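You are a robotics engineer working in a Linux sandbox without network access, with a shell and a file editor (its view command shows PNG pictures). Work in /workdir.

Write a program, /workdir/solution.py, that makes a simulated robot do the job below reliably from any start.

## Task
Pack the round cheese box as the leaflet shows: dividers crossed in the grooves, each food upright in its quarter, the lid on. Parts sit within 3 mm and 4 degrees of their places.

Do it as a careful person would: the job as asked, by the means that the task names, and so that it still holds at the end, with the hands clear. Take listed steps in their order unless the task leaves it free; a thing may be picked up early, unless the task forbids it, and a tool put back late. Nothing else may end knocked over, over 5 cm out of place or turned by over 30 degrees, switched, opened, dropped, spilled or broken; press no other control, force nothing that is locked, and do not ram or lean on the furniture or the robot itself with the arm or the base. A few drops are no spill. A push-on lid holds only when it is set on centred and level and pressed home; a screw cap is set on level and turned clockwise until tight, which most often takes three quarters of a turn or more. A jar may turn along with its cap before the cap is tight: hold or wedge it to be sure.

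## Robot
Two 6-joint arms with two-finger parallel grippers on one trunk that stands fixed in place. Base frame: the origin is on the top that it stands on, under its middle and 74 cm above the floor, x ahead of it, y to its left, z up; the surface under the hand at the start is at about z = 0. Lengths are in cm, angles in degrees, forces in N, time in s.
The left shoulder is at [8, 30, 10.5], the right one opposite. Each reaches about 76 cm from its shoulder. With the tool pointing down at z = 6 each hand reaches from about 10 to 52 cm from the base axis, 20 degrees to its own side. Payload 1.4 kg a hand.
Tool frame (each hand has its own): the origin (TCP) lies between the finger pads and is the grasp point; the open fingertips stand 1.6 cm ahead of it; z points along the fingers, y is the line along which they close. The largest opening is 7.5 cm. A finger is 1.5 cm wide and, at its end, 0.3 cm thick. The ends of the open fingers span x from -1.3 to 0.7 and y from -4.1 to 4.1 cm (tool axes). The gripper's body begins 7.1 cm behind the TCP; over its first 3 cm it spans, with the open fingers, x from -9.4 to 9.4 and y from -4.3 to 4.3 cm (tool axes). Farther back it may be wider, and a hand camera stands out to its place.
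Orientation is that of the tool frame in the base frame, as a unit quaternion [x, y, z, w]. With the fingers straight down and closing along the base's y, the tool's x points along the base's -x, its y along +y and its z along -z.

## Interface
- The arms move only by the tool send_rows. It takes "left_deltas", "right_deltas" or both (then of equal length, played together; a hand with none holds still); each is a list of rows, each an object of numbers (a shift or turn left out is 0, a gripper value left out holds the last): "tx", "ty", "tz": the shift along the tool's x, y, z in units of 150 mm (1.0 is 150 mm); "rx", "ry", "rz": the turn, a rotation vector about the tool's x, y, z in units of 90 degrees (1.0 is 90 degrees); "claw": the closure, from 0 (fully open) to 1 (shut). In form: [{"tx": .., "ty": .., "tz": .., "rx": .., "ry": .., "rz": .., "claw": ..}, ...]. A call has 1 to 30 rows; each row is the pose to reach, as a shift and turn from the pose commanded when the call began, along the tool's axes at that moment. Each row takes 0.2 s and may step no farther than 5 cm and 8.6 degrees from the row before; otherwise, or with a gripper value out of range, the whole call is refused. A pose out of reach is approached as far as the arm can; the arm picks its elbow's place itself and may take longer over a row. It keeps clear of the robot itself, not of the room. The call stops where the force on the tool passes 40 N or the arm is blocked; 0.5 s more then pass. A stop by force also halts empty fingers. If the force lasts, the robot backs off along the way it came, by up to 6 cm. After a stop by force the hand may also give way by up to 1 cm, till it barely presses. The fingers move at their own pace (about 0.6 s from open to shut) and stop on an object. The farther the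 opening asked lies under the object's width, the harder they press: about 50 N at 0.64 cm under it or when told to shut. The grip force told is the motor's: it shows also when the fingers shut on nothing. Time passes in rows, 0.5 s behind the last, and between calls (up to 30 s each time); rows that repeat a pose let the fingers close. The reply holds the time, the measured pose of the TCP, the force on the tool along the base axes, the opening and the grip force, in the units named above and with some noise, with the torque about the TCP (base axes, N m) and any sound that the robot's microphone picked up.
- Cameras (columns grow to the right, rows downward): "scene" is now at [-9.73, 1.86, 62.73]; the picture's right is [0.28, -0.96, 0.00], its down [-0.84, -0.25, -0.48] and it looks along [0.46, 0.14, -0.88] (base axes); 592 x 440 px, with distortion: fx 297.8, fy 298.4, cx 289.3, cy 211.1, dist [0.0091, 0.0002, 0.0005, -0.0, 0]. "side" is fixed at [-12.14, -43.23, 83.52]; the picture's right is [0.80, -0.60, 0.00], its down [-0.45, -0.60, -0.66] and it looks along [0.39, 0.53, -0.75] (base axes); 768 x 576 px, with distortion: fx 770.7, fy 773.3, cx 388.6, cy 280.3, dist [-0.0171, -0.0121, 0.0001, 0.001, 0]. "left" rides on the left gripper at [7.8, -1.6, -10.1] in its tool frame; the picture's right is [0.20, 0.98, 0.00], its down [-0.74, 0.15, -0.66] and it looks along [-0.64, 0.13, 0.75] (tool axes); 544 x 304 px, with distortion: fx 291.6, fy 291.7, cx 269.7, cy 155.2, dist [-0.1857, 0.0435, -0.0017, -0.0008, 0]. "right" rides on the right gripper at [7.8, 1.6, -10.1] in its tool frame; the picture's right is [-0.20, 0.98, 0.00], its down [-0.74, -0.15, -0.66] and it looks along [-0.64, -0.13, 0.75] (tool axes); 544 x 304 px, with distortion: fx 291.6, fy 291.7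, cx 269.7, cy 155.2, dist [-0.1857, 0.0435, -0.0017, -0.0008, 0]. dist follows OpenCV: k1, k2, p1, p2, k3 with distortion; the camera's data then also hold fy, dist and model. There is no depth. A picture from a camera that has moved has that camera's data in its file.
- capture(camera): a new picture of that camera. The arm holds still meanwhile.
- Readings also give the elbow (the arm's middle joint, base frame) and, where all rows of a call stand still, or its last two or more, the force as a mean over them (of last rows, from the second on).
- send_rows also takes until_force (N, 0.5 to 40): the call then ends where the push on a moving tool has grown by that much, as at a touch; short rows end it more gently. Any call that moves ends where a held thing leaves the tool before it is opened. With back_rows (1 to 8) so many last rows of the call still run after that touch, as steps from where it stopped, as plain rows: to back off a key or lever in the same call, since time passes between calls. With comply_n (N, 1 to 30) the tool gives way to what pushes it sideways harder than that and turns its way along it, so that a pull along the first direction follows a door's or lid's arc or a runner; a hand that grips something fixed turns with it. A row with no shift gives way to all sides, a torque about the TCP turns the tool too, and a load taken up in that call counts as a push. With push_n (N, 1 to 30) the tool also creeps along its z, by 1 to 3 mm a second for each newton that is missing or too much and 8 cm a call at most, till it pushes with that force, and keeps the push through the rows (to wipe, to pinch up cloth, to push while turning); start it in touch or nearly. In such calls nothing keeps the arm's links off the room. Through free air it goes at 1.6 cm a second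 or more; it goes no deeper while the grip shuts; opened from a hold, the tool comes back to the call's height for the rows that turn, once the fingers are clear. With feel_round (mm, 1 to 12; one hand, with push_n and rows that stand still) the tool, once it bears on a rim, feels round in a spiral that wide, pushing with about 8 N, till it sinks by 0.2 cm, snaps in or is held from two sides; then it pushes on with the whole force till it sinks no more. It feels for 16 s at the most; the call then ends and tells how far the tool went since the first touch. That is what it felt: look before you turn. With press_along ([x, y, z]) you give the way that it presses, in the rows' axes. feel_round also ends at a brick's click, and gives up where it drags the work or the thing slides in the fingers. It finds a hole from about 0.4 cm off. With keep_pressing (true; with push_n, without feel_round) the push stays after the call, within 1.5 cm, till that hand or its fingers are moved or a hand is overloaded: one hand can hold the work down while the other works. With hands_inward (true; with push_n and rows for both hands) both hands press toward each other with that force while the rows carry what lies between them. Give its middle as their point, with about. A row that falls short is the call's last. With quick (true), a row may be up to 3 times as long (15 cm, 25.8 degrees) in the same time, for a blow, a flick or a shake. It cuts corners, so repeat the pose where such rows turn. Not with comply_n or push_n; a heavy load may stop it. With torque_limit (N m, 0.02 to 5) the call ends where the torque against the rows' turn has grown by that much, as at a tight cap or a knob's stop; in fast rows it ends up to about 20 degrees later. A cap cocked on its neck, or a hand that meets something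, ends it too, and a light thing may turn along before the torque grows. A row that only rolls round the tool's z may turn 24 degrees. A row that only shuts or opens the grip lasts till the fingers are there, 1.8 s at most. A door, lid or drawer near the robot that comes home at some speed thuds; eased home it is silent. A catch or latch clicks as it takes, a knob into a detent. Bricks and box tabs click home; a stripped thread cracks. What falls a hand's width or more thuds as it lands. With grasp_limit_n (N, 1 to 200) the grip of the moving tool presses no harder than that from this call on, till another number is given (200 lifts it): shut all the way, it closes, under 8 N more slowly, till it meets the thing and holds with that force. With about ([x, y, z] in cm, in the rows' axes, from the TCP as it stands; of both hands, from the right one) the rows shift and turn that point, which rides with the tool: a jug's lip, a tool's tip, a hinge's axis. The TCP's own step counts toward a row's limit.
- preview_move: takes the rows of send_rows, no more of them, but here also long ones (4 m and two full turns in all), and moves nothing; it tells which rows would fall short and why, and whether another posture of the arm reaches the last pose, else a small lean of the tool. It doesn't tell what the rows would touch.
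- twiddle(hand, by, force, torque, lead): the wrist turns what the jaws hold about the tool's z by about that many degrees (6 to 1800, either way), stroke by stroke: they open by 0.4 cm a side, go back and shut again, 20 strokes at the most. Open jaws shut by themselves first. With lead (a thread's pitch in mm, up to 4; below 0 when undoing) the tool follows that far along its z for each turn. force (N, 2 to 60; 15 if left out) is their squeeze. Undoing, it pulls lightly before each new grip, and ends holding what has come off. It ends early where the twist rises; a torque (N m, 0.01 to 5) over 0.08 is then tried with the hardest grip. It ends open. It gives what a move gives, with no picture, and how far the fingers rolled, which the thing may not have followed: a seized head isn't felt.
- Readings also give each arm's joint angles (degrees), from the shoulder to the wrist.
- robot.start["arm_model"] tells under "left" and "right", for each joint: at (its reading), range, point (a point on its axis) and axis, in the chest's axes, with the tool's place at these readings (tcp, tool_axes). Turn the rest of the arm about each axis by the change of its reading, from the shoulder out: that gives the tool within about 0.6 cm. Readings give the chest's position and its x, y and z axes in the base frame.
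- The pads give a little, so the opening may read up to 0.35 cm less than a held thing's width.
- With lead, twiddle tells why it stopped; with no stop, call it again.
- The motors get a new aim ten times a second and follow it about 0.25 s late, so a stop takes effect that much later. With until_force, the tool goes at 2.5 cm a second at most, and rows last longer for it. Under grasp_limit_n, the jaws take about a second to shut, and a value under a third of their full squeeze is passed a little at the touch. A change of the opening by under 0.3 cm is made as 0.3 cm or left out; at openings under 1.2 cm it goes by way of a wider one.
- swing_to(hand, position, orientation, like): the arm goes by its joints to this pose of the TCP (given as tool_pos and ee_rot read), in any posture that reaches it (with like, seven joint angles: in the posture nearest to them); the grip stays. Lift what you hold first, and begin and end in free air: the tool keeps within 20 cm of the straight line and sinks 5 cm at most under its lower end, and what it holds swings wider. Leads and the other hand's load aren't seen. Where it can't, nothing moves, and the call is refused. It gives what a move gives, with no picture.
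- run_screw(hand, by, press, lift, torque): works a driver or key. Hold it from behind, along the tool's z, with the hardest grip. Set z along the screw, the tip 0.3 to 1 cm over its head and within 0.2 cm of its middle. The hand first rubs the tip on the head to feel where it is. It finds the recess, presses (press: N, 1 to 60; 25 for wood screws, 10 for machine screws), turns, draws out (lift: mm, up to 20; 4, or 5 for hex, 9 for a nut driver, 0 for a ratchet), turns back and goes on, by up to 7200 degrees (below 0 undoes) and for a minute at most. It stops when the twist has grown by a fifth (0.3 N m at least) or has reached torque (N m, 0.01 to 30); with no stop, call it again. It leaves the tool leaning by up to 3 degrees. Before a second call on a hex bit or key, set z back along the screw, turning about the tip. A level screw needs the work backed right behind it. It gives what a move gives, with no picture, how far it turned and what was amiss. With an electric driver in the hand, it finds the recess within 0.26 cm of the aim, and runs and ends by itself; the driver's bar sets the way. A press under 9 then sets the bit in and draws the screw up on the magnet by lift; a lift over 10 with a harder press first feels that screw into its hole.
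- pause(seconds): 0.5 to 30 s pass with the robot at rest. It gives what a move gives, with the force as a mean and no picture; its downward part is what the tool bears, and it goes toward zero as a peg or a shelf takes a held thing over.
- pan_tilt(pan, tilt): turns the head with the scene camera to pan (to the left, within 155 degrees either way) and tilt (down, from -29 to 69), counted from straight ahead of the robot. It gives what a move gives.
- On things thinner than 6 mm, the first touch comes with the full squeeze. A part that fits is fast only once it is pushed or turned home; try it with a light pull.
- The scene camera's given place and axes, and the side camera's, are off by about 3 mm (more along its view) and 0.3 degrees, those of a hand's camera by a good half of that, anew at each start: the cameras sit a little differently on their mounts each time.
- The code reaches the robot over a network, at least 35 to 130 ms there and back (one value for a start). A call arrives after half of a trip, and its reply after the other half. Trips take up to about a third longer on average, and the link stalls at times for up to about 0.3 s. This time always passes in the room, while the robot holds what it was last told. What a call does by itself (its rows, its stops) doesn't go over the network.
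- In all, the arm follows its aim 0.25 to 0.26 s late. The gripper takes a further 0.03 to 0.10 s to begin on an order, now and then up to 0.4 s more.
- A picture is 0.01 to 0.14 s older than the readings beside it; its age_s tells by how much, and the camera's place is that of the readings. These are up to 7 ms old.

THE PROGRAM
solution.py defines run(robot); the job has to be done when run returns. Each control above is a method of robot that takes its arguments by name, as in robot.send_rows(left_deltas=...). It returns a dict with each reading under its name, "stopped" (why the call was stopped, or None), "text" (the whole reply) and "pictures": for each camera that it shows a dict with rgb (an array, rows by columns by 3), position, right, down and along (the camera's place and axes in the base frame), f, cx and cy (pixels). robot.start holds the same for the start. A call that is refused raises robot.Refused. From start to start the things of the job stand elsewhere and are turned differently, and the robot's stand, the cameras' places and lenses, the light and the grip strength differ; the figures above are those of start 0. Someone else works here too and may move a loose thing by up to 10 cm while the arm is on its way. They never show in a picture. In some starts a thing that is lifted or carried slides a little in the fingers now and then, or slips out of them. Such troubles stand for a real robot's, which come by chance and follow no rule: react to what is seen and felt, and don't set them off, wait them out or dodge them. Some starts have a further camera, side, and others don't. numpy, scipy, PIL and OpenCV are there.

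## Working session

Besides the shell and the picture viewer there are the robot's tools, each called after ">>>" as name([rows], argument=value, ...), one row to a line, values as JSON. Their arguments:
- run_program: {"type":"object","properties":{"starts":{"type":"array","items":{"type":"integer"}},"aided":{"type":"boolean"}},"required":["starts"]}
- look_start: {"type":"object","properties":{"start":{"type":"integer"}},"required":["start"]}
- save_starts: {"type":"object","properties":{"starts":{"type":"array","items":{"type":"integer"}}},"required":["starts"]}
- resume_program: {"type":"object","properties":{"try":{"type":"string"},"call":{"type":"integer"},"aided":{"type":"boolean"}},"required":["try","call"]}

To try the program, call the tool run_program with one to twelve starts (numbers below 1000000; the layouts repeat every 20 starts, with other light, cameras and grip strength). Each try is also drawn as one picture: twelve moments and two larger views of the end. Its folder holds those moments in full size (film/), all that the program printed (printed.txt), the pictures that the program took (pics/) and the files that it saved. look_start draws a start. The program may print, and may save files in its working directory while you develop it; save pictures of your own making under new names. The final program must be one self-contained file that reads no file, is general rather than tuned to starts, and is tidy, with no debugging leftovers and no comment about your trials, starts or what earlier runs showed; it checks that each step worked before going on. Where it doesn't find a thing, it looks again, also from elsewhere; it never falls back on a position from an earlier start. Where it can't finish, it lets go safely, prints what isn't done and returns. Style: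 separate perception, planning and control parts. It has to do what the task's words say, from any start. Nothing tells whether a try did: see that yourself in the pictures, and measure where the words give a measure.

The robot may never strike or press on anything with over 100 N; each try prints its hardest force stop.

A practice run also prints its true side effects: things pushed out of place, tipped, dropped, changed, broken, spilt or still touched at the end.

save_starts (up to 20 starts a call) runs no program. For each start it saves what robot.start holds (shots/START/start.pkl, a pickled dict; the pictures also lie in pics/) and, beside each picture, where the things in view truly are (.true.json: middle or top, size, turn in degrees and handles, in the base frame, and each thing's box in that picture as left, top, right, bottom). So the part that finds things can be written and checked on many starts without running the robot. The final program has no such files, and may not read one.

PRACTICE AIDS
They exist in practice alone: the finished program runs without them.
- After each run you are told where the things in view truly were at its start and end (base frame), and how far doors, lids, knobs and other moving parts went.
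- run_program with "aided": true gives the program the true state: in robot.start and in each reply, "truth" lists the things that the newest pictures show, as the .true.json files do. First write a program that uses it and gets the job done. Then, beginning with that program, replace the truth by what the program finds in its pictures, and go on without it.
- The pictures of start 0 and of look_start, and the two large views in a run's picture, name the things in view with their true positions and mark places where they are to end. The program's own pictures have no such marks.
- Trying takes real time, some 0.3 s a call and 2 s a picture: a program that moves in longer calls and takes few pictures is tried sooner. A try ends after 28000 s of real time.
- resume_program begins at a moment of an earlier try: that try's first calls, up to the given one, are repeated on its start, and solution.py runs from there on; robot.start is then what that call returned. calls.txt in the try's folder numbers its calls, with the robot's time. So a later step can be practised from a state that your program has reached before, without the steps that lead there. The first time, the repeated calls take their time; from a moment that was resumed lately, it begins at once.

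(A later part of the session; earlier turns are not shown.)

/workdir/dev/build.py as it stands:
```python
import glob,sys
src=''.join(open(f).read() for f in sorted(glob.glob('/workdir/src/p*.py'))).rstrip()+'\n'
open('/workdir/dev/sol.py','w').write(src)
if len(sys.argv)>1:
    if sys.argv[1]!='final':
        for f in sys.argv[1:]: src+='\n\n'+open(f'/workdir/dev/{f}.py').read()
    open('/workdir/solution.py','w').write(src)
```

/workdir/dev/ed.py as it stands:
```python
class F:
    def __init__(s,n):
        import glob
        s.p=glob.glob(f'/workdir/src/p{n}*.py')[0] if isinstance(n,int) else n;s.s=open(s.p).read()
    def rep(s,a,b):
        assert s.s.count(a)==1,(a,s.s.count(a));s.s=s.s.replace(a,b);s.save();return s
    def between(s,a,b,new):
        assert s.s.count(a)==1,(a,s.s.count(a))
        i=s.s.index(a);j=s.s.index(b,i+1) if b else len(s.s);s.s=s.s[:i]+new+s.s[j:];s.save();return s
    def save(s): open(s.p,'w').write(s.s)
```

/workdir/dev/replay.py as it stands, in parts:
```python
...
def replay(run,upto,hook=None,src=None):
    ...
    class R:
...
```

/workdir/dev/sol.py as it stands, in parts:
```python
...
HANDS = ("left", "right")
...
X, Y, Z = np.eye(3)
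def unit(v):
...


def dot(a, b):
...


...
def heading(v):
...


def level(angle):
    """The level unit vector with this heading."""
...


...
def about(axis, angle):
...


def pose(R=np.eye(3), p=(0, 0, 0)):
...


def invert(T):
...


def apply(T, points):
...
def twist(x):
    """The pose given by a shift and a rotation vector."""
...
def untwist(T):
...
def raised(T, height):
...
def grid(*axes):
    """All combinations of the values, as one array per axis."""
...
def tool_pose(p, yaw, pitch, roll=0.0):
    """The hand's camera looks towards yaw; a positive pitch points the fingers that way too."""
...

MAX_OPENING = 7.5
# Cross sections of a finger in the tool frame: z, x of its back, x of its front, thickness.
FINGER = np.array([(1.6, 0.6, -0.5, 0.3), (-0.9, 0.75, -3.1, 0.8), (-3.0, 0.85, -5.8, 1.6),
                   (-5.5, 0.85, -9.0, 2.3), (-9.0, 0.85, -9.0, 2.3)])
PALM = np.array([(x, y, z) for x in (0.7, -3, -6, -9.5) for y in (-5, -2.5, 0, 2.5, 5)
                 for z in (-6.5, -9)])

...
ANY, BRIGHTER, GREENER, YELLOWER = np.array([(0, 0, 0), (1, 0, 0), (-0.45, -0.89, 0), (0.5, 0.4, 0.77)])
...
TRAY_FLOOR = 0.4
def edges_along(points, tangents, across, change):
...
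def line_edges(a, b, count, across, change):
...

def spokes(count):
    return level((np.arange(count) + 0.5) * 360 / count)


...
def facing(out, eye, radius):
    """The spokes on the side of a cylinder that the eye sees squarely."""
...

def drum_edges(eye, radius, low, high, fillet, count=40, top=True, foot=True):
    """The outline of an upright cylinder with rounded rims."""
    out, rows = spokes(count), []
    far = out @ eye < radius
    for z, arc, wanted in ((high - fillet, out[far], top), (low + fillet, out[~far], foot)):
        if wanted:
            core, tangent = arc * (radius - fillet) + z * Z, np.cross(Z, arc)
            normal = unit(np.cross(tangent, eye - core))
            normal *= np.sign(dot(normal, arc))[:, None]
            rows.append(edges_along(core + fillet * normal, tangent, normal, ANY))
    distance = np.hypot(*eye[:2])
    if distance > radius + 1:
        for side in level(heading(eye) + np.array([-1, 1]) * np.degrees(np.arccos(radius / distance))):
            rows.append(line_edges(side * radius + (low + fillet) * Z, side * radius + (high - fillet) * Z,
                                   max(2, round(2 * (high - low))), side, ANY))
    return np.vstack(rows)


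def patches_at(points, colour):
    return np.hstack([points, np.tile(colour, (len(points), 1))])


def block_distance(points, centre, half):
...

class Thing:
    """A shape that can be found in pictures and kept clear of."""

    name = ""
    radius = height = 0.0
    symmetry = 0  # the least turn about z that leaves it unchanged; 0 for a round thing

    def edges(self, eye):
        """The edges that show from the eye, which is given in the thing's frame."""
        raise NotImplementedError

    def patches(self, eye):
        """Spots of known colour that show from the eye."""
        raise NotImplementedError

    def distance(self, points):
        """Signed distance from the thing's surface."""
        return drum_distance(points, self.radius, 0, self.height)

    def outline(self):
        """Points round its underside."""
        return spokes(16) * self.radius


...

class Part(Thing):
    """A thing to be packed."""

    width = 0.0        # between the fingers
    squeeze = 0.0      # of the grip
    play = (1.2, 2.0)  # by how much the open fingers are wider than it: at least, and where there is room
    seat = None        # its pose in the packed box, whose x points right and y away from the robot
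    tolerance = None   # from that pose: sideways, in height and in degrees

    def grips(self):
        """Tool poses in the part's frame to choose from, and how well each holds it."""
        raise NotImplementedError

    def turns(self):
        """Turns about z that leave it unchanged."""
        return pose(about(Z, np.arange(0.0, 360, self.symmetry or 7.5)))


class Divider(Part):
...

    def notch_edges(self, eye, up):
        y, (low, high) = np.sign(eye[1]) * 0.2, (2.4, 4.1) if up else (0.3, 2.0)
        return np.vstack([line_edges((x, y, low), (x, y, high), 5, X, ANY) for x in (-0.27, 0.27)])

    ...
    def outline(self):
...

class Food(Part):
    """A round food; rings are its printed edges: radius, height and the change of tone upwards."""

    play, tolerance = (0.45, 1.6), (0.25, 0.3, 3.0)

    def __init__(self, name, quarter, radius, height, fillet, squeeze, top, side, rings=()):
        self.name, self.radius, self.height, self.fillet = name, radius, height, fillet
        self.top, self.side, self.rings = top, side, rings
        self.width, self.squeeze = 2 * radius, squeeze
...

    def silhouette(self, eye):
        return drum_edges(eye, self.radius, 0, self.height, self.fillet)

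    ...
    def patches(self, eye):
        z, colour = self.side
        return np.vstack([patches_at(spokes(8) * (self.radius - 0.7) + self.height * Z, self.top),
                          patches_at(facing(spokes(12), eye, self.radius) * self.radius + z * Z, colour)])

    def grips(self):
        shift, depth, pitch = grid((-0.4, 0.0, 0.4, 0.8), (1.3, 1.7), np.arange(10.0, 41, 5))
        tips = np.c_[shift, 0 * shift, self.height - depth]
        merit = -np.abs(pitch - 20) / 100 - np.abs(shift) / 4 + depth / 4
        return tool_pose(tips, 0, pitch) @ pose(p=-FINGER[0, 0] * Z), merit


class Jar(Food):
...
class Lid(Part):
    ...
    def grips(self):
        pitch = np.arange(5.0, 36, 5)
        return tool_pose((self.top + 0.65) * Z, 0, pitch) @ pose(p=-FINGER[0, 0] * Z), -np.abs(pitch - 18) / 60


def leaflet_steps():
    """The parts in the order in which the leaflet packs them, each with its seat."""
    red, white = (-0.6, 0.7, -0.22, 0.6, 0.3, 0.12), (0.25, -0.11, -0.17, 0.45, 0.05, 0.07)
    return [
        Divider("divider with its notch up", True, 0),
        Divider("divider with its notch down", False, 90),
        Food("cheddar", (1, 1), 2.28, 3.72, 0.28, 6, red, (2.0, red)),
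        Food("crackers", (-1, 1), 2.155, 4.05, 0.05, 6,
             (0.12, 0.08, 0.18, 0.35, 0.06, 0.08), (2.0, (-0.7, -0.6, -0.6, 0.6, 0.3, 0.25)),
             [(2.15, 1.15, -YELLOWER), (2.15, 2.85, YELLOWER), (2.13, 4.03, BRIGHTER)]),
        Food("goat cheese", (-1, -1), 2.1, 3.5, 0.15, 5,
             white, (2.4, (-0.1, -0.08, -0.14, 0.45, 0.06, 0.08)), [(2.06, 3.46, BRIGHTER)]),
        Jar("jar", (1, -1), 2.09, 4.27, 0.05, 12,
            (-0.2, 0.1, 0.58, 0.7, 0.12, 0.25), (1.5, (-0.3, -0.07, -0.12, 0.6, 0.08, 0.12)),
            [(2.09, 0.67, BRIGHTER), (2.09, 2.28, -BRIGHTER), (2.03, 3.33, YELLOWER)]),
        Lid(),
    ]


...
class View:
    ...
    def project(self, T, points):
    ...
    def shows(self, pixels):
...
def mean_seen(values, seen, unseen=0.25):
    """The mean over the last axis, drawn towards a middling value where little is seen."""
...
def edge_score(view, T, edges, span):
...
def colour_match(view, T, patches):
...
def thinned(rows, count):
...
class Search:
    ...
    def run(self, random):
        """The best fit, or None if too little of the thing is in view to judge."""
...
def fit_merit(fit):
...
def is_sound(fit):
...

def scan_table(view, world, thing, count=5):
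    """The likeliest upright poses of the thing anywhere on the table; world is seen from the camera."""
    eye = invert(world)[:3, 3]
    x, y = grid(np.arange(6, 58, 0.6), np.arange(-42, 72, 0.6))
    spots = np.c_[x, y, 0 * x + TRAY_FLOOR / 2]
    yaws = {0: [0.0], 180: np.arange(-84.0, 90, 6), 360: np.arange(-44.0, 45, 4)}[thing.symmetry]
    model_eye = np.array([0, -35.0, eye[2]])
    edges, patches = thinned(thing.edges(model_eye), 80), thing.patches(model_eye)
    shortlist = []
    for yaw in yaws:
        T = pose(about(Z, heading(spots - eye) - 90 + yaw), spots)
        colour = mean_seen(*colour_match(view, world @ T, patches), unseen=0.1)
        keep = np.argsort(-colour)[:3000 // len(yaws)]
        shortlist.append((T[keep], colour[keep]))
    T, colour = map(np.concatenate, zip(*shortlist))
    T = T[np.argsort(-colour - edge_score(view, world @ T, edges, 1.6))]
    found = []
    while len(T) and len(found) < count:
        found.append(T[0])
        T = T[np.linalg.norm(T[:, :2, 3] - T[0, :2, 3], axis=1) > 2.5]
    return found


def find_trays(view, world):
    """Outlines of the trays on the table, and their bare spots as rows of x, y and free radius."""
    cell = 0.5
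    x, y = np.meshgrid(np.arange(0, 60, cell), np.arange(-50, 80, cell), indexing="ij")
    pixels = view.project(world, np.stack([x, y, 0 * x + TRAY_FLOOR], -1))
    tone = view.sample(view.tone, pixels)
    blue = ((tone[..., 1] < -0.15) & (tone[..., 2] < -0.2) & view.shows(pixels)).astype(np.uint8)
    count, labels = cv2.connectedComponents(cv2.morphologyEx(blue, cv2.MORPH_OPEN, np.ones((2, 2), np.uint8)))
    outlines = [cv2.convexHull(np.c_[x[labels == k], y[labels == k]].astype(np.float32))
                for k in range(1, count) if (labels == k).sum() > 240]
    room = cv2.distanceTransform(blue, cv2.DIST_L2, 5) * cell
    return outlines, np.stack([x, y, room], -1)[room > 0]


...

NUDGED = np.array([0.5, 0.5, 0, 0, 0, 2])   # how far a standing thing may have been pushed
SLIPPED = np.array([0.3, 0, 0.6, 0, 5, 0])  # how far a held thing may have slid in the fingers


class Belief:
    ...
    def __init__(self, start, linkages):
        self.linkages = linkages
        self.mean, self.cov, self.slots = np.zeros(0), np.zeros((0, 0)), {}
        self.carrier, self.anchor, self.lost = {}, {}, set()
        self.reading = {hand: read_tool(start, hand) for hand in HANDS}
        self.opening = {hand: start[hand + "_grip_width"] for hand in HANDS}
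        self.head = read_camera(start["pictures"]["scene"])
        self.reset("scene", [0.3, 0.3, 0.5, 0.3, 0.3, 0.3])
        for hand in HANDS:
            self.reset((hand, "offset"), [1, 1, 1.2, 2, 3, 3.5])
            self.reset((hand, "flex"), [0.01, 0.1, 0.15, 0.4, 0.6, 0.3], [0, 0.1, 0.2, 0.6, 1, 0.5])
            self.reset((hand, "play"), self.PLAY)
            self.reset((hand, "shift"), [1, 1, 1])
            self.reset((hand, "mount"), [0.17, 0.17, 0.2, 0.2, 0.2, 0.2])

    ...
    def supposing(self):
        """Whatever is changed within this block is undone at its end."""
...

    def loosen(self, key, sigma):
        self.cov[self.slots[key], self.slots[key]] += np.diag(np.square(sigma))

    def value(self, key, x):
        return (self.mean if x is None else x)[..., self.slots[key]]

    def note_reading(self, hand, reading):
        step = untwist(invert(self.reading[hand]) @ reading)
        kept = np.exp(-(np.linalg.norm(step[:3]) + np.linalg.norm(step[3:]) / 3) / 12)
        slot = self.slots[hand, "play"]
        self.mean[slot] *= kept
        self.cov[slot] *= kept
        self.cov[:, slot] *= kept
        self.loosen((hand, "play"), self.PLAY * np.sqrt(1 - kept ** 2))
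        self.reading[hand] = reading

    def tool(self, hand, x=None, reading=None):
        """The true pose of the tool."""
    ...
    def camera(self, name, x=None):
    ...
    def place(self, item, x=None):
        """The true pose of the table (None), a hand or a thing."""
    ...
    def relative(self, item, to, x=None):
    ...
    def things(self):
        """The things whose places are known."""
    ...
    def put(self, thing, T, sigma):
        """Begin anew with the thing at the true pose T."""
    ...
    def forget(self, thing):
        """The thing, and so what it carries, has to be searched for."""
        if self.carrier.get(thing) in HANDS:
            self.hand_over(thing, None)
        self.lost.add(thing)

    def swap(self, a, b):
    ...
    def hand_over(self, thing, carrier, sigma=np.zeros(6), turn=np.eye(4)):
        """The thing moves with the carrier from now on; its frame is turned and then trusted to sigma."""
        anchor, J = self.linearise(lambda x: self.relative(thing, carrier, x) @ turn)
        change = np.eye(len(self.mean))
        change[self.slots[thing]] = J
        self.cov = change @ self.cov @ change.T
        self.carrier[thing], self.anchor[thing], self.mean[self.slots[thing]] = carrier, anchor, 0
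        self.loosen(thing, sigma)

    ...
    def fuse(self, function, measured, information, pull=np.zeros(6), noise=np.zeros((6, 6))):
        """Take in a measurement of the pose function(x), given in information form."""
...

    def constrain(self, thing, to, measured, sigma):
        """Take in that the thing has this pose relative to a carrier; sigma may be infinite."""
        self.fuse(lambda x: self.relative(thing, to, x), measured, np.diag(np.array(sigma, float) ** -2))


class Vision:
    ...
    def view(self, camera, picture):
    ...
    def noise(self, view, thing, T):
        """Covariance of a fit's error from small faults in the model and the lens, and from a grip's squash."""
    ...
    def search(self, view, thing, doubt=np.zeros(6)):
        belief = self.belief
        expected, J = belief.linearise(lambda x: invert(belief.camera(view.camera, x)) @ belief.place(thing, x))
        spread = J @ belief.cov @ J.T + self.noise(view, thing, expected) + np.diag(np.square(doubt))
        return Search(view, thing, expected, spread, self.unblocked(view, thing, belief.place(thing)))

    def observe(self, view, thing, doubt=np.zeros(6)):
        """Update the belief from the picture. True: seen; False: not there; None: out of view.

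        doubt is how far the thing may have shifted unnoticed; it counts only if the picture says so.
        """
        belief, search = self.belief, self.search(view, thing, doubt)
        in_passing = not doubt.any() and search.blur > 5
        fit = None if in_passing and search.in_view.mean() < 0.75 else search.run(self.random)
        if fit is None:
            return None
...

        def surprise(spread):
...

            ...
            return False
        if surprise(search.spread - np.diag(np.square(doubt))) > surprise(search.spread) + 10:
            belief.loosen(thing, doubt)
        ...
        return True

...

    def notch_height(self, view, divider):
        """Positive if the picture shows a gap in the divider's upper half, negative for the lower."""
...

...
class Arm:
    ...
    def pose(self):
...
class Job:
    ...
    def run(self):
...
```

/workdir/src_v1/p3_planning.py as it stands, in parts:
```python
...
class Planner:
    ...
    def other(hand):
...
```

View /workdir/dev/m0.png

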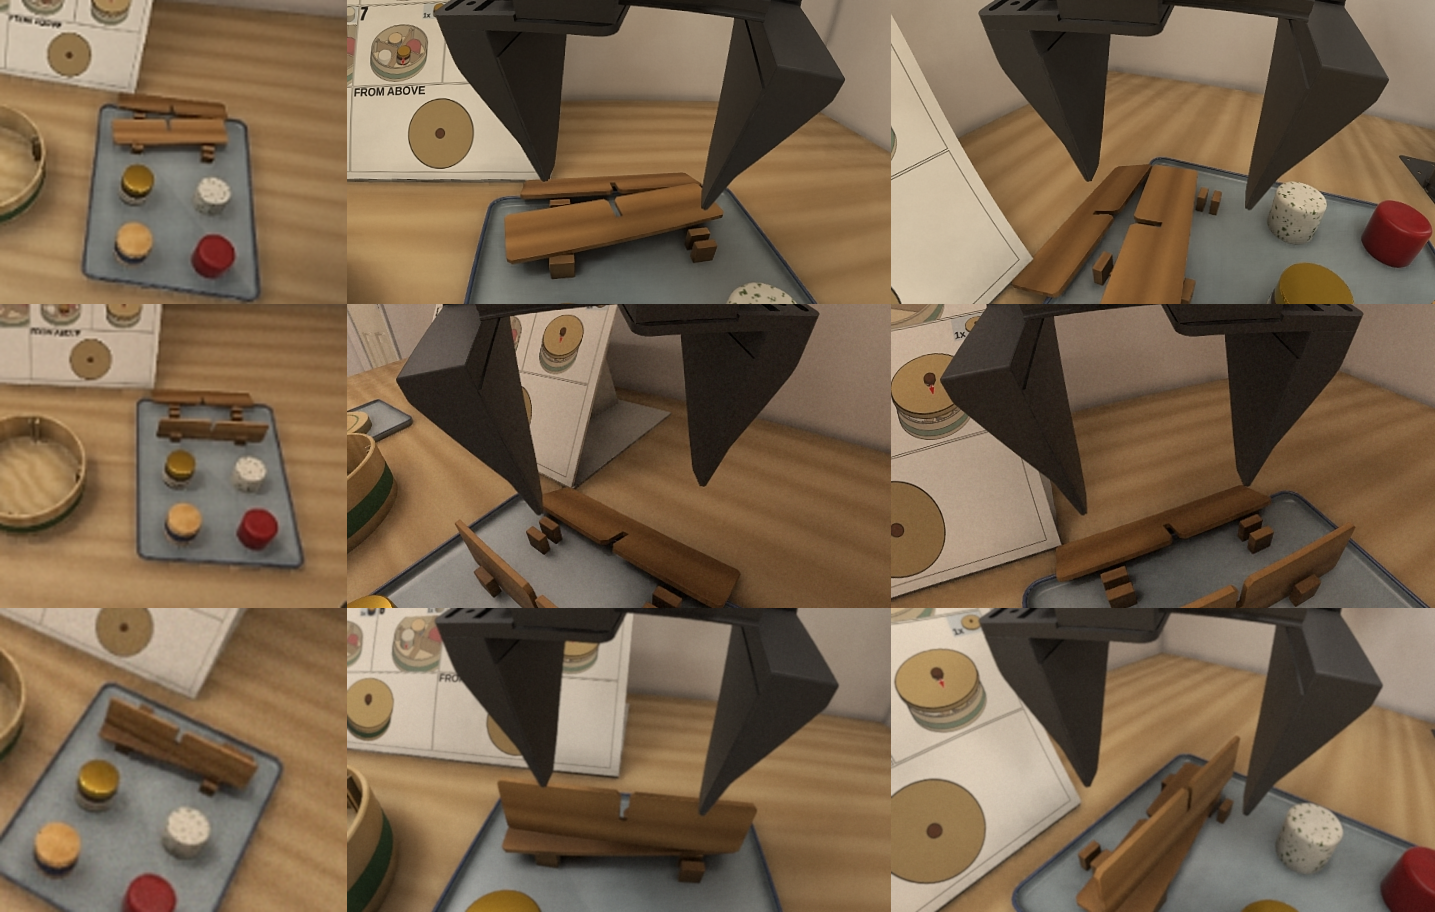

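```bash
cd /workdir; cp -r src src_v2
cd dev; cat > edit6.py <<'EOF'
from ed import F
m=F(1)
m.rep('for y in (-5, -2.5, 0, 2.5, 5)\n                 for z in (-6.5, -9)])','for y in (-3.7, 0, 3.7) for z in (-7, -9.5)])')
m.between('def drum_edges(','def patches_at','''def drum_edges(eye, radius, low, high, fillet, count=40, top=True, foot=True):
    """The outline of a cylinder round z with rounded rims."""
    out, rows = spokes(count), []
    far = out @ eye < radius
    for z, way, wanted in ((high - fillet, Z, top), (low + fillet, -Z, foot)):
        if wanted:
            arc = out[far == (way @ (eye - z * Z) > 0)]
            core, tangent = arc * (radius - fillet) + z * Z, np.cross(Z, arc)
            normal = unit(np.cross(tangent, eye - core))
            normal *= np.sign(dot(normal, arc + way))[:, None]
            rows.append(edges_along(core + fillet * normal, tangent, normal, ANY))
    distance = np.hypot(*eye[:2])
    if distance > radius + 1:
        for side in level(heading(eye) + np.array([-1, 1]) * np.degrees(np.arccos(radius / distance))):
            rows.append(line_edges(side * radius + (low + fillet) * Z, side * radius + (high - fillet) * Z,
                                   max(2, round(2 * (high - low))), side, ANY))
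    return np.vstack(rows)


''')
m.rep('''class Thing:
    """A shape that can be found in pictures and kept clear of."""

    name = ""
    radius = height = 0.0
    symmetry = 0  # the least turn about z that leaves it unchanged; 0 for a round thing
''','''def tips_at(points, yaw, pitch, roll=0.0):
    """Tool poses with the fingertips at the points."""
    return tool_pose(points, yaw, pitch, roll) @ pose(p=-TIP)


# A way to rest: the thing's pose over a spot on the ground, the turns about the vertical worth
# trying as seen from a camera, and how far it may be off that pose if it leans on something.
Posture = namedtuple("Posture", "pose yaws lean")
LEANING = (0.6, 0.6, 0.8, 8, 8, 8)


class Thing:
    """A shape that can be found in pictures and kept clear of."""

    name = ""
    radius = height = 0.0
    symmetry = 0  # the least turn about z that leaves it unchanged; 0 for a round thing

    def postures(self):
        """The upright one comes first."""
        yaws = {0: [0.0], 180: np.arange(-84.0, 90, 6), 360: np.arange(-44.0, 45, 4)}[self.symmetry]
        return [Posture(np.eye(4), yaws, LEANING)]
''')
m.rep('''    def outline(self):
        """Points round its underside."""
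        return spokes(16) * self.radius
''','''    def hull(self):
        """Points round its underside and its top."""
        return np.vstack([spokes(16) * self.radius + z * Z for z in (0, self.height)])
''')
m.rep('MAX_OPENING = 7.5\n','MAX_OPENING = 7.5\nTIP = 1.6 * Z\n')
m.rep('''        """Tool poses in the part's frame to choose from, and how well each holds it."""
        raise NotImplementedError
''','''        """The grips by which it can be packed."""
        raise NotImplementedError

    def rescue_grips(self):
        """The grips by which it can be picked up when it has fallen over."""
        return self.grips()
''')
m.rep('''class Part(Thing):
    """A thing to be packed."""

    width = 0.0        # between the fingers
    squeeze = 0.0      # of the grip
''','''# Tool poses in a part's frame to choose from, how well each holds it, and its width between the fingers.
Grips = namedtuple("Grips", "poses merits width")


class Part(Thing):
    """A thing to be packed."""

    squeeze = 0.0      # of the grip
''')
m.between('    def notch_edges(self, eye, up):','class Food(Part):','''    def postures(self):
        flat = pose(about(X, 90), (0, self.height / 2, 0.9))
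        return super().postures() + [Posture(flat, np.arange(-84.0, 90, 6), (0.6, 0.6, 0.8, 20, 4, 4))]

    def edges(self, eye):
        near, top = np.sign(eye[1]) * 0.2 * Y, self.height * Z
        low, high = (2.4, 4.1) if self.notch_up else (0.3, 2.0)
        rows = [line_edges(near + (x, 0, low), near + (x, 0, high), 5, X, ANY) for x in (-0.27, 0.27)]
        for out in (X, -X):
            inner, outer = 0.8 * out, 7.8 * out
            rim = top + (-near if eye[2] > self.height else near)
            rows.append(line_edges(rim + inner, rim + outer, 18, Z, ANY))
            if eye[2] - self.height > abs(eye[1]):
                rows.append(line_edges(top + near + inner, top + near + outer, 18, -near, BRIGHTER))
            if abs(eye[1]) > 1:
                foot = -near if eye[2] < 0 else near
                rows.append(line_edges(foot + inner, foot + outer, 18, -Z, ANY))
            end = self.radius * out + (-near if out @ eye > self.radius else near)
            rows.append(line_edges(end + 0.4 * Z, end + 4.0 * Z, 12, out, ANY))
        return np.vstack(rows)

    def patches(self, eye):
        x, z = grid((-7.4, -5, -2.5, 2.5, 5, 7.4), (1.2, 3.2))
        return patches_at(np.c_[x, 0 * x, z], self.colour)

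    def distance(self, points):
        return block_distance(points, (0, 0, self.height / 2), (self.radius, self.width / 2, self.height / 2))

    def hull(self):
        return np.stack(grid(np.linspace(-self.radius, self.radius, 17), (-0.2, 0.2), (0, self.height)), -1)

    def grips(self):
        offset, depth, pitch = grid((-4, -3.2, -2.6, 2.6, 3.2, 4), (1.5, 2.1), np.arange(-10.0, 41, 5))
        merits = -np.abs(pitch - 18) / 60 - np.abs(offset) / 5 + 0.1 * (offset > 0) + depth
        return Grips(tips_at(np.c_[offset, 0 * offset, self.height - depth], 0, pitch), merits, self.width)

    def rescue_grips(self):
        """From one long edge to the other."""
        offset, pitch = grid((-2.0, -1.3, 1.3, 2.0), np.arange(-10.0, 31, 5))
        lying = tips_at(np.c_[offset, 0 * offset - self.height / 2, 0 * offset - 0.25], 0, pitch)
        both_ways = np.concatenate([lying, pose(about(Z, 180), -self.height * Y) @ lying])
        return Grips(pose(about(X, -90)) @ both_ways, np.tile(-np.abs(pitch - 5) / 40, 2), self.height)


''')
m.rep('''    def edges(self, eye):
        near = facing(spokes(40), eye, self.radius)
''','''    def postures(self):
        lying = pose(about(Y, 90), (-self.height / 2, 0, self.radius))
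        return super().postures() + [Posture(lying, np.arange(0.0, 360, 22.5), LEANING)]

    def edges(self, eye):
        near = facing(spokes(40), eye, self.radius)
''')
m.rep('''        z, colour = self.side
        return np.vstack([patches_at(spokes(8) * (self.radius - 0.7) + self.height * Z, self.top),
''','''        z, colour = self.side
        top = spokes(8 if eye[2] > self.height + 2 else 0) * (self.radius - 0.7) + self.height * Z
        return np.vstack([patches_at(top, self.top),
''')
m.rep('''        tips = np.c_[shift, 0 * shift, self.height - depth]
        merit = -np.abs(pitch - 20) / 100 - np.abs(shift) / 4 + depth / 4
        return tool_pose(tips, 0, pitch) @ pose(p=-FINGER[0, 0] * Z), merit
''','''        merits = -np.abs(pitch - 20) / 100 - np.abs(shift) / 4 + depth / 4
        return Grips(tips_at(np.c_[shift, 0 * shift, self.height - depth], 0, pitch), merits, self.width)

    def rescue_grips(self):
        """Across its middle, from any side."""
        pitch = np.arange(-180.0, 180, 5)
        return Grips(tips_at(self.height / 2 * Z, 0, pitch) @ pose(p=0.8 * Z), 0 * pitch, self.width)
''')
m.rep('''    def silhouette(self, eye):
        return np.vstack([drum_edges(eye, self.cap_radius''','''    def postures(self):
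        return super().postures() + [Posture(pose(about(X, 180), self.height * Z), [0.0], LEANING)]

    def silhouette(self, eye):
        return np.vstack([drum_edges(eye, self.cap_radius''')
m.rep('''        return tool_pose((self.top + 0.65) * Z, 0, pitch) @ pose(p=-FINGER[0, 0] * Z), -np.abs(pitch - 18) / 60
''','''        return Grips(tips_at((self.top + 0.5) * Z, 0, pitch), -np.abs(pitch - 18) / 60, self.width)
''')
m.rep('''    def grips(self):
        pitch = np.arange(5.0, 36, 5)''','''    def hull(self):
        return np.vstack([spokes(24) * self.radius, spokes(24) * self.radius + self.top * Z,
                          spokes(8) * self.width / 2 + self.height * Z])

    def grips(self):
        pitch = np.arange(5.0, 36, 5)''')
m.rep('Jar("jar", (1, -1), 2.09, 4.27, 0.05, 12,','Jar("jar", (1, -1), 2.09, 4.27, 0.05, 7,')
F(0).rep('''def spokes''','''def spokes''') if 0 else None
m.rep('''def spokes(count):
    return level((np.arange(count) + 0.5) * 360 / count)''','''def spokes(count):
    return level(np.linspace(0, 360, 2 * count, endpoint=False)[1::2])''')

p=F(2)
p.between('def scan_table(','def find_trays','''def scan(view, world, thing, posture, spots, count):
    """The likeliest of the spots for the thing to rest on, as level poses; world is seen from the camera."""
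    eye = invert(world)[:3, 3]
    spots = spots[view.shows(view.project(world, spots + Z))]
    if not len(spots):
        return []
    away = pose(about(Z, heading(spots - eye) - 90), spots)
    typical_eye = np.median(apply(invert(away), eye[None]), 0)
    shortlist = []
    for turn in pose(about(Z, np.array(posture.yaws))):
        model_eye = apply(invert(turn @ posture.pose), typical_eye)[0]
        T = world @ away @ turn @ posture.pose
        colour = mean_seen(*colour_match(view, T, thing.patches(model_eye)), unseen=0.1)
        keep = np.argsort(-colour)[:3000 // len(posture.yaws)]
        edges = thinned(thing.edges(model_eye), 80)
        span = max(1.6, 0.25 * view.focal[0] / np.linalg.norm(typical_eye))
        shortlist.append((away[keep] @ turn, colour[keep] + edge_score(view, T[keep], edges, span)))
    T, scores = map(np.concatenate, zip(*shortlist))
    T, found = T[np.argsort(-scores)], []
    while len(T) and len(found) < count:
        found.append(T[0])
        apart = np.linalg.norm(T[:, :3, 3] - T[0, :3, 3], axis=1) > 2.5
        T = T[apart | (T[:, :3, 0] @ T[0, :3, 0] < 0.5)]
    return found


''')
p.rep('''NUDGED = np.array([0.5, 0.5, 0, 0, 0, 2])   # how far a standing thing may have been pushed
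SLIPPED = np.array([0.3, 0, 0.6, 0, 5, 0])  # how far a held thing may have slid in the fingers
''','''NUDGED = np.array([0.5, 0.5, 0, 0, 0, 2])   # how far a resting thing may have been pushed, in level axes
SLIPPED = np.array([0.2, 0, 0.6, 0, 5, 0])  # how far a held thing may have slid, in the tool's axes
''')
p.rep('''    def loosen(self, key, sigma):
        self.cov[self.slots[key], self.slots[key]] += np.diag(np.square(sigma))
''','''    def loosen(self, key, sigma):
        self.cov[self.slots[key], self.slots[key]] += np.diag(np.square(sigma))

    def spread(self, thing, sigma):
        """As a covariance in the thing's frame, errors given in the axes of its hand, or else in level axes."""
        T = self.place(thing)
        if self.carrier[thing] in HANDS:
            frame = invert(T) @ self.tool(self.carrier[thing])
        else:
            frame = invert(T) @ pose(p=apply(T, Z[None] * thing.height / 2)[0])
        root = untwist(frame @ twist(1e-3 * np.diag(sigma)) @ invert(frame)) / 1e-3
        return root.T @ root

    def unsettle(self, thing, sigma):
        self.cov[self.slots[thing], self.slots[thing]] += self.spread(thing, sigma)
''')
p.rep('''self.mean[self.slots[thing]] = carrier, anchor, 0
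        self.loosen(thing, sigma)''','''self.mean[self.slots[thing]] = carrier, anchor, 0
        self.unsettle(thing, sigma)''')
p.rep('''    def constrain(self, thing, to, measured, sigma):
        """Take in that the thing has this pose relative to a carrier; sigma may be infinite."""
        self.fuse(lambda x: self.relative(thing, to, x), measured, np.diag(np.array(sigma, float) ** -2))
''','''    def constrain(self, thing, to, measured, sigma, frame=np.eye(4)):
        """Take in that a frame on the thing has this pose relative to a carrier; sigma may be infinite."""
        self.fuse(lambda x: self.relative(thing, to, x) @ frame, measured, np.diag(np.array(sigma, float) ** -2))
''')
p.rep('+ self.noise(view, thing, expected) + np.diag(np.square(doubt))','+ self.noise(view, thing, expected) + belief.spread(thing, doubt)')
p.between('        if surprise(search.spread - np.diag','    def notch_height','''        if surprise(search.spread - belief.spread(thing, doubt)) > surprise(search.spread) + 10:
            belief.unsettle(thing, doubt)
        self.take_in(view, thing, fit)
        return True

    def take_in(self, view, thing, fit):
        belief = self.belief
        belief.fuse(lambda x: invert(belief.camera(view.camera, x)) @ belief.place(thing, x),
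                    fit.pose, fit.information, fit.pull, self.noise(view, thing, fit.pose))

    def assume(self, thing, T, posture, leaning):
        """Believe that the thing rests over the level pose T: leaning on something, or flat on the ground."""
        belief, spot = self.belief, (float(T[0, 3]), float(T[1, 3]))
        if isinstance(thing, Box):
            T = pose(about(Z, heading(belief.place(thing)[:, 0]) if thing in belief.carrier else -90), T[:3, 3])
        if not isinstance(thing, Part):
            z, z_sigma = 0, 0.02
        elif any(cv2.pointPolygonTest(tray, spot, True) > 1 for tray in self.trays):
            z, z_sigma = TRAY_FLOOR, 0.03
        else:
            z, z_sigma = TRAY_FLOOR / 2, TRAY_FLOOR / 2
        if leaning:
            belief.put(thing, T, posture.lean)
        else:
            belief.put(thing, raised(T, z - T[2, 3]), [0.6, 0.6, z_sigma, 0.1, 0.1, 0.01 + 4 * (len(posture.yaws) > 1)])
        belief.hand_over(thing, None, turn=posture.pose)

    def discover(self, view, thing, spots):
        """Look for the thing on those of the spots that no known thing takes up; False if it isn't there.

        A part that has been seen before may have fallen since, so it is also tried leaning and lying.
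        A food that has toppled points away from where it stood, which counts if both its ends look alike.
        """
        belief, world = self.belief, invert(self.belief.camera(view.camera))
        fallen = isinstance(thing, Part) and thing in belief.carrier
        taken = [(other, invert(belief.place(other))) for other in belief.things() if other is not thing]
        options = []
        for rank, posture in enumerate(thing.postures()[:None if fallen else 1]):
            for T in scan(view, world, thing, posture, spots, 5):
                middle = apply(T @ posture.pose, Z[None] * thing.height / 2)
                if any(other.distance(apply(frame, middle))[0] < 0.3 * thing.height * (not rank) for other, frame in taken):
                    continue
                for leaning in (False, True)[T[2, 3] > 1:1 + fallen]:
                    with belief.supposing():
                        self.assume(thing, T, posture, leaning)
                        fit = self.search(view, thing).run(self.random)
                    if is_sound(fit):
                        away = unit((middle[0] - belief.last_seen.get(thing, middle[0])) * (1, 1, 0))
                        odds = 0.03 * away @ (T @ posture.pose)[:3, 2] - 0.06 * leaning - 0.04 * (rank > 0)
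                        options.append((fit_merit(fit) + odds, fit, (T, posture, leaning)))
        if options:
            _, fit, hypothesis = max(options, key=lambda option: option[0])
            self.assume(thing, *hypothesis)
            self.take_in(view, thing, fit)
            belief.hand_over(thing, None)
        return bool(options)

''')
p.rep('self.carrier, self.anchor, self.lost = {}, {}, set()','self.carrier, self.anchor, self.lost, self.last_seen = {}, {}, set(), {}')
p.rep('''            self.hand_over(thing, None)
        self.lost.add(thing)''','''            self.hand_over(thing, None)
            self.last_seen[thing] = self.place(thing)[:3, 3]
        self.lost.add(thing)''')
EOF
python edit6.py; python build.py; cat t4.py; cat dbg.py
```

```text
from sol import *
import sol,common,time,sys
from dbg import *
np.set_printoptions(precision=1,suppress=True,linewidth=200)
for s in range(20):
    st,th=common.load(s)
    B=Belief(st,{h:Linkage(st,h) for h in HANDS});V=Vision(None,B)
    box=Box();parts=leaflet_steps();things=[box,Leaflet()]+parts
    t0=time.time();v=V.view('scene',st['pictures']['scene']);V.trays,V.bare=find_trays(v,invert(B.camera("scene")))
    ok=[V.discover(v,t) or t in B.things() for t in things]
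    V.tell_dividers_apart(v,*parts[:2]);line=''
    for t,o in zip(things,ok):
        if not o: line+=' MISSING '+t.name;continue
        T=B.place(t);e=T[:2,3]-th[TN[t.name]]['centre'][:2]
        if t.name=='leaflet': line+=' leaf%s'%e
        elif np.linalg.norm(e)>.9 or abs(T[2,3]-th[TN[t.name]]['foot_top_z'][0])>.1: line+=' BAD %s %s z%.1f'%(t.name,e,T[2,3])
    print(s,'%.1fs'%(time.time()-t0),len(V.trays),'%.2f %.2f'%tuple(V.notch_height(v,d) for d in parts[:2]),line)
import cv2,numpy as np
TN={'box':'round cheese box','divider with its notch up':'notched divider A','divider with its notch down':'notched divider B','cheddar':'waxed cheddar truckle','crackers':'cracker stack','goat cheese':'herb goat cheese','jar':'fig chutney jar','lid':'round box lid','leaflet':'picnic cheese box leaflet'}
def truth(o):
    th={}
    for x in o['truth']['things'] if isinstance(o['truth'],dict) else o['truth']:
        n=x['name']
        if n=='notched divider': n+=' A' if x['tilt']<90 else ' B'
        th[n]=x
    return th
def drawfit(im,v,search,T,col,sc=1):
    e=search.model(T)[0];q=v.project(T,e[:,:3]);q=q[v.shows(q)]
    for a in q: cv2.circle(im,tuple(np.round((a+.5)*sc-.5).astype(int)),1 if sc>2 else 0,col,-1)
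```

```bash
cd /workdir; ls; ls src src_v2 dev; wc -l src/*.py
```

```text
dev
pics
runs
shots
solution.py
src
src_v1
src_v2
start0
dev:
build.py
c1.py
common.py
dbg.py
e1.py
e2.py
e2b.py
e3.py
e4.py
e5.py
e6.py
ed.py
edit1.py
edit2.py
edit3.py
edit4.py
edit5.py
edit6.py
ev.py
fa.pkl
fb.pkl
fit_004_start1.pkl
fit_004_start14.pkl
fit_004_start3.pkl
fit_all.pkl
fit_all2.pkl
g1.py
g1.txt
g22.txt
harness.py
ims.pkl
j1.py
j2.py
kin.py
l1.py
l2.py
leaf.py
list.py
m0.png
m1.png
mont.py
mv.py
p6.png
p7.png
per.py
pf.py
r1.py
r2.py
r3.py
r4.py
reach.py
replay.py
s1.py
s2.py
s3.py
s4.py
show.sh
sol.py
t1.py
t2.py
t3.py
t4.py
t4.txt
t5.py
x1.py
x2.py
x3.py
x4.py
x5.py
x6.py
xl.py
z.png

src:
p0_geometry.py
p1_models.py
p2_perception.py
p3_planning.py
p4_control.py
p5_job.py

src_v2:
p0_geometry.py
p1_models.py
p2_perception.py
p3_planning.py
p4_control.py
p5_job.py
  128 src/p0_geometry.py
  483 src/p1_models.py
  560 src/p2_perception.py
  189 src/p3_planning.py
  106 src/p4_control.py
  347 src/p5_job.py
 1813 total
```

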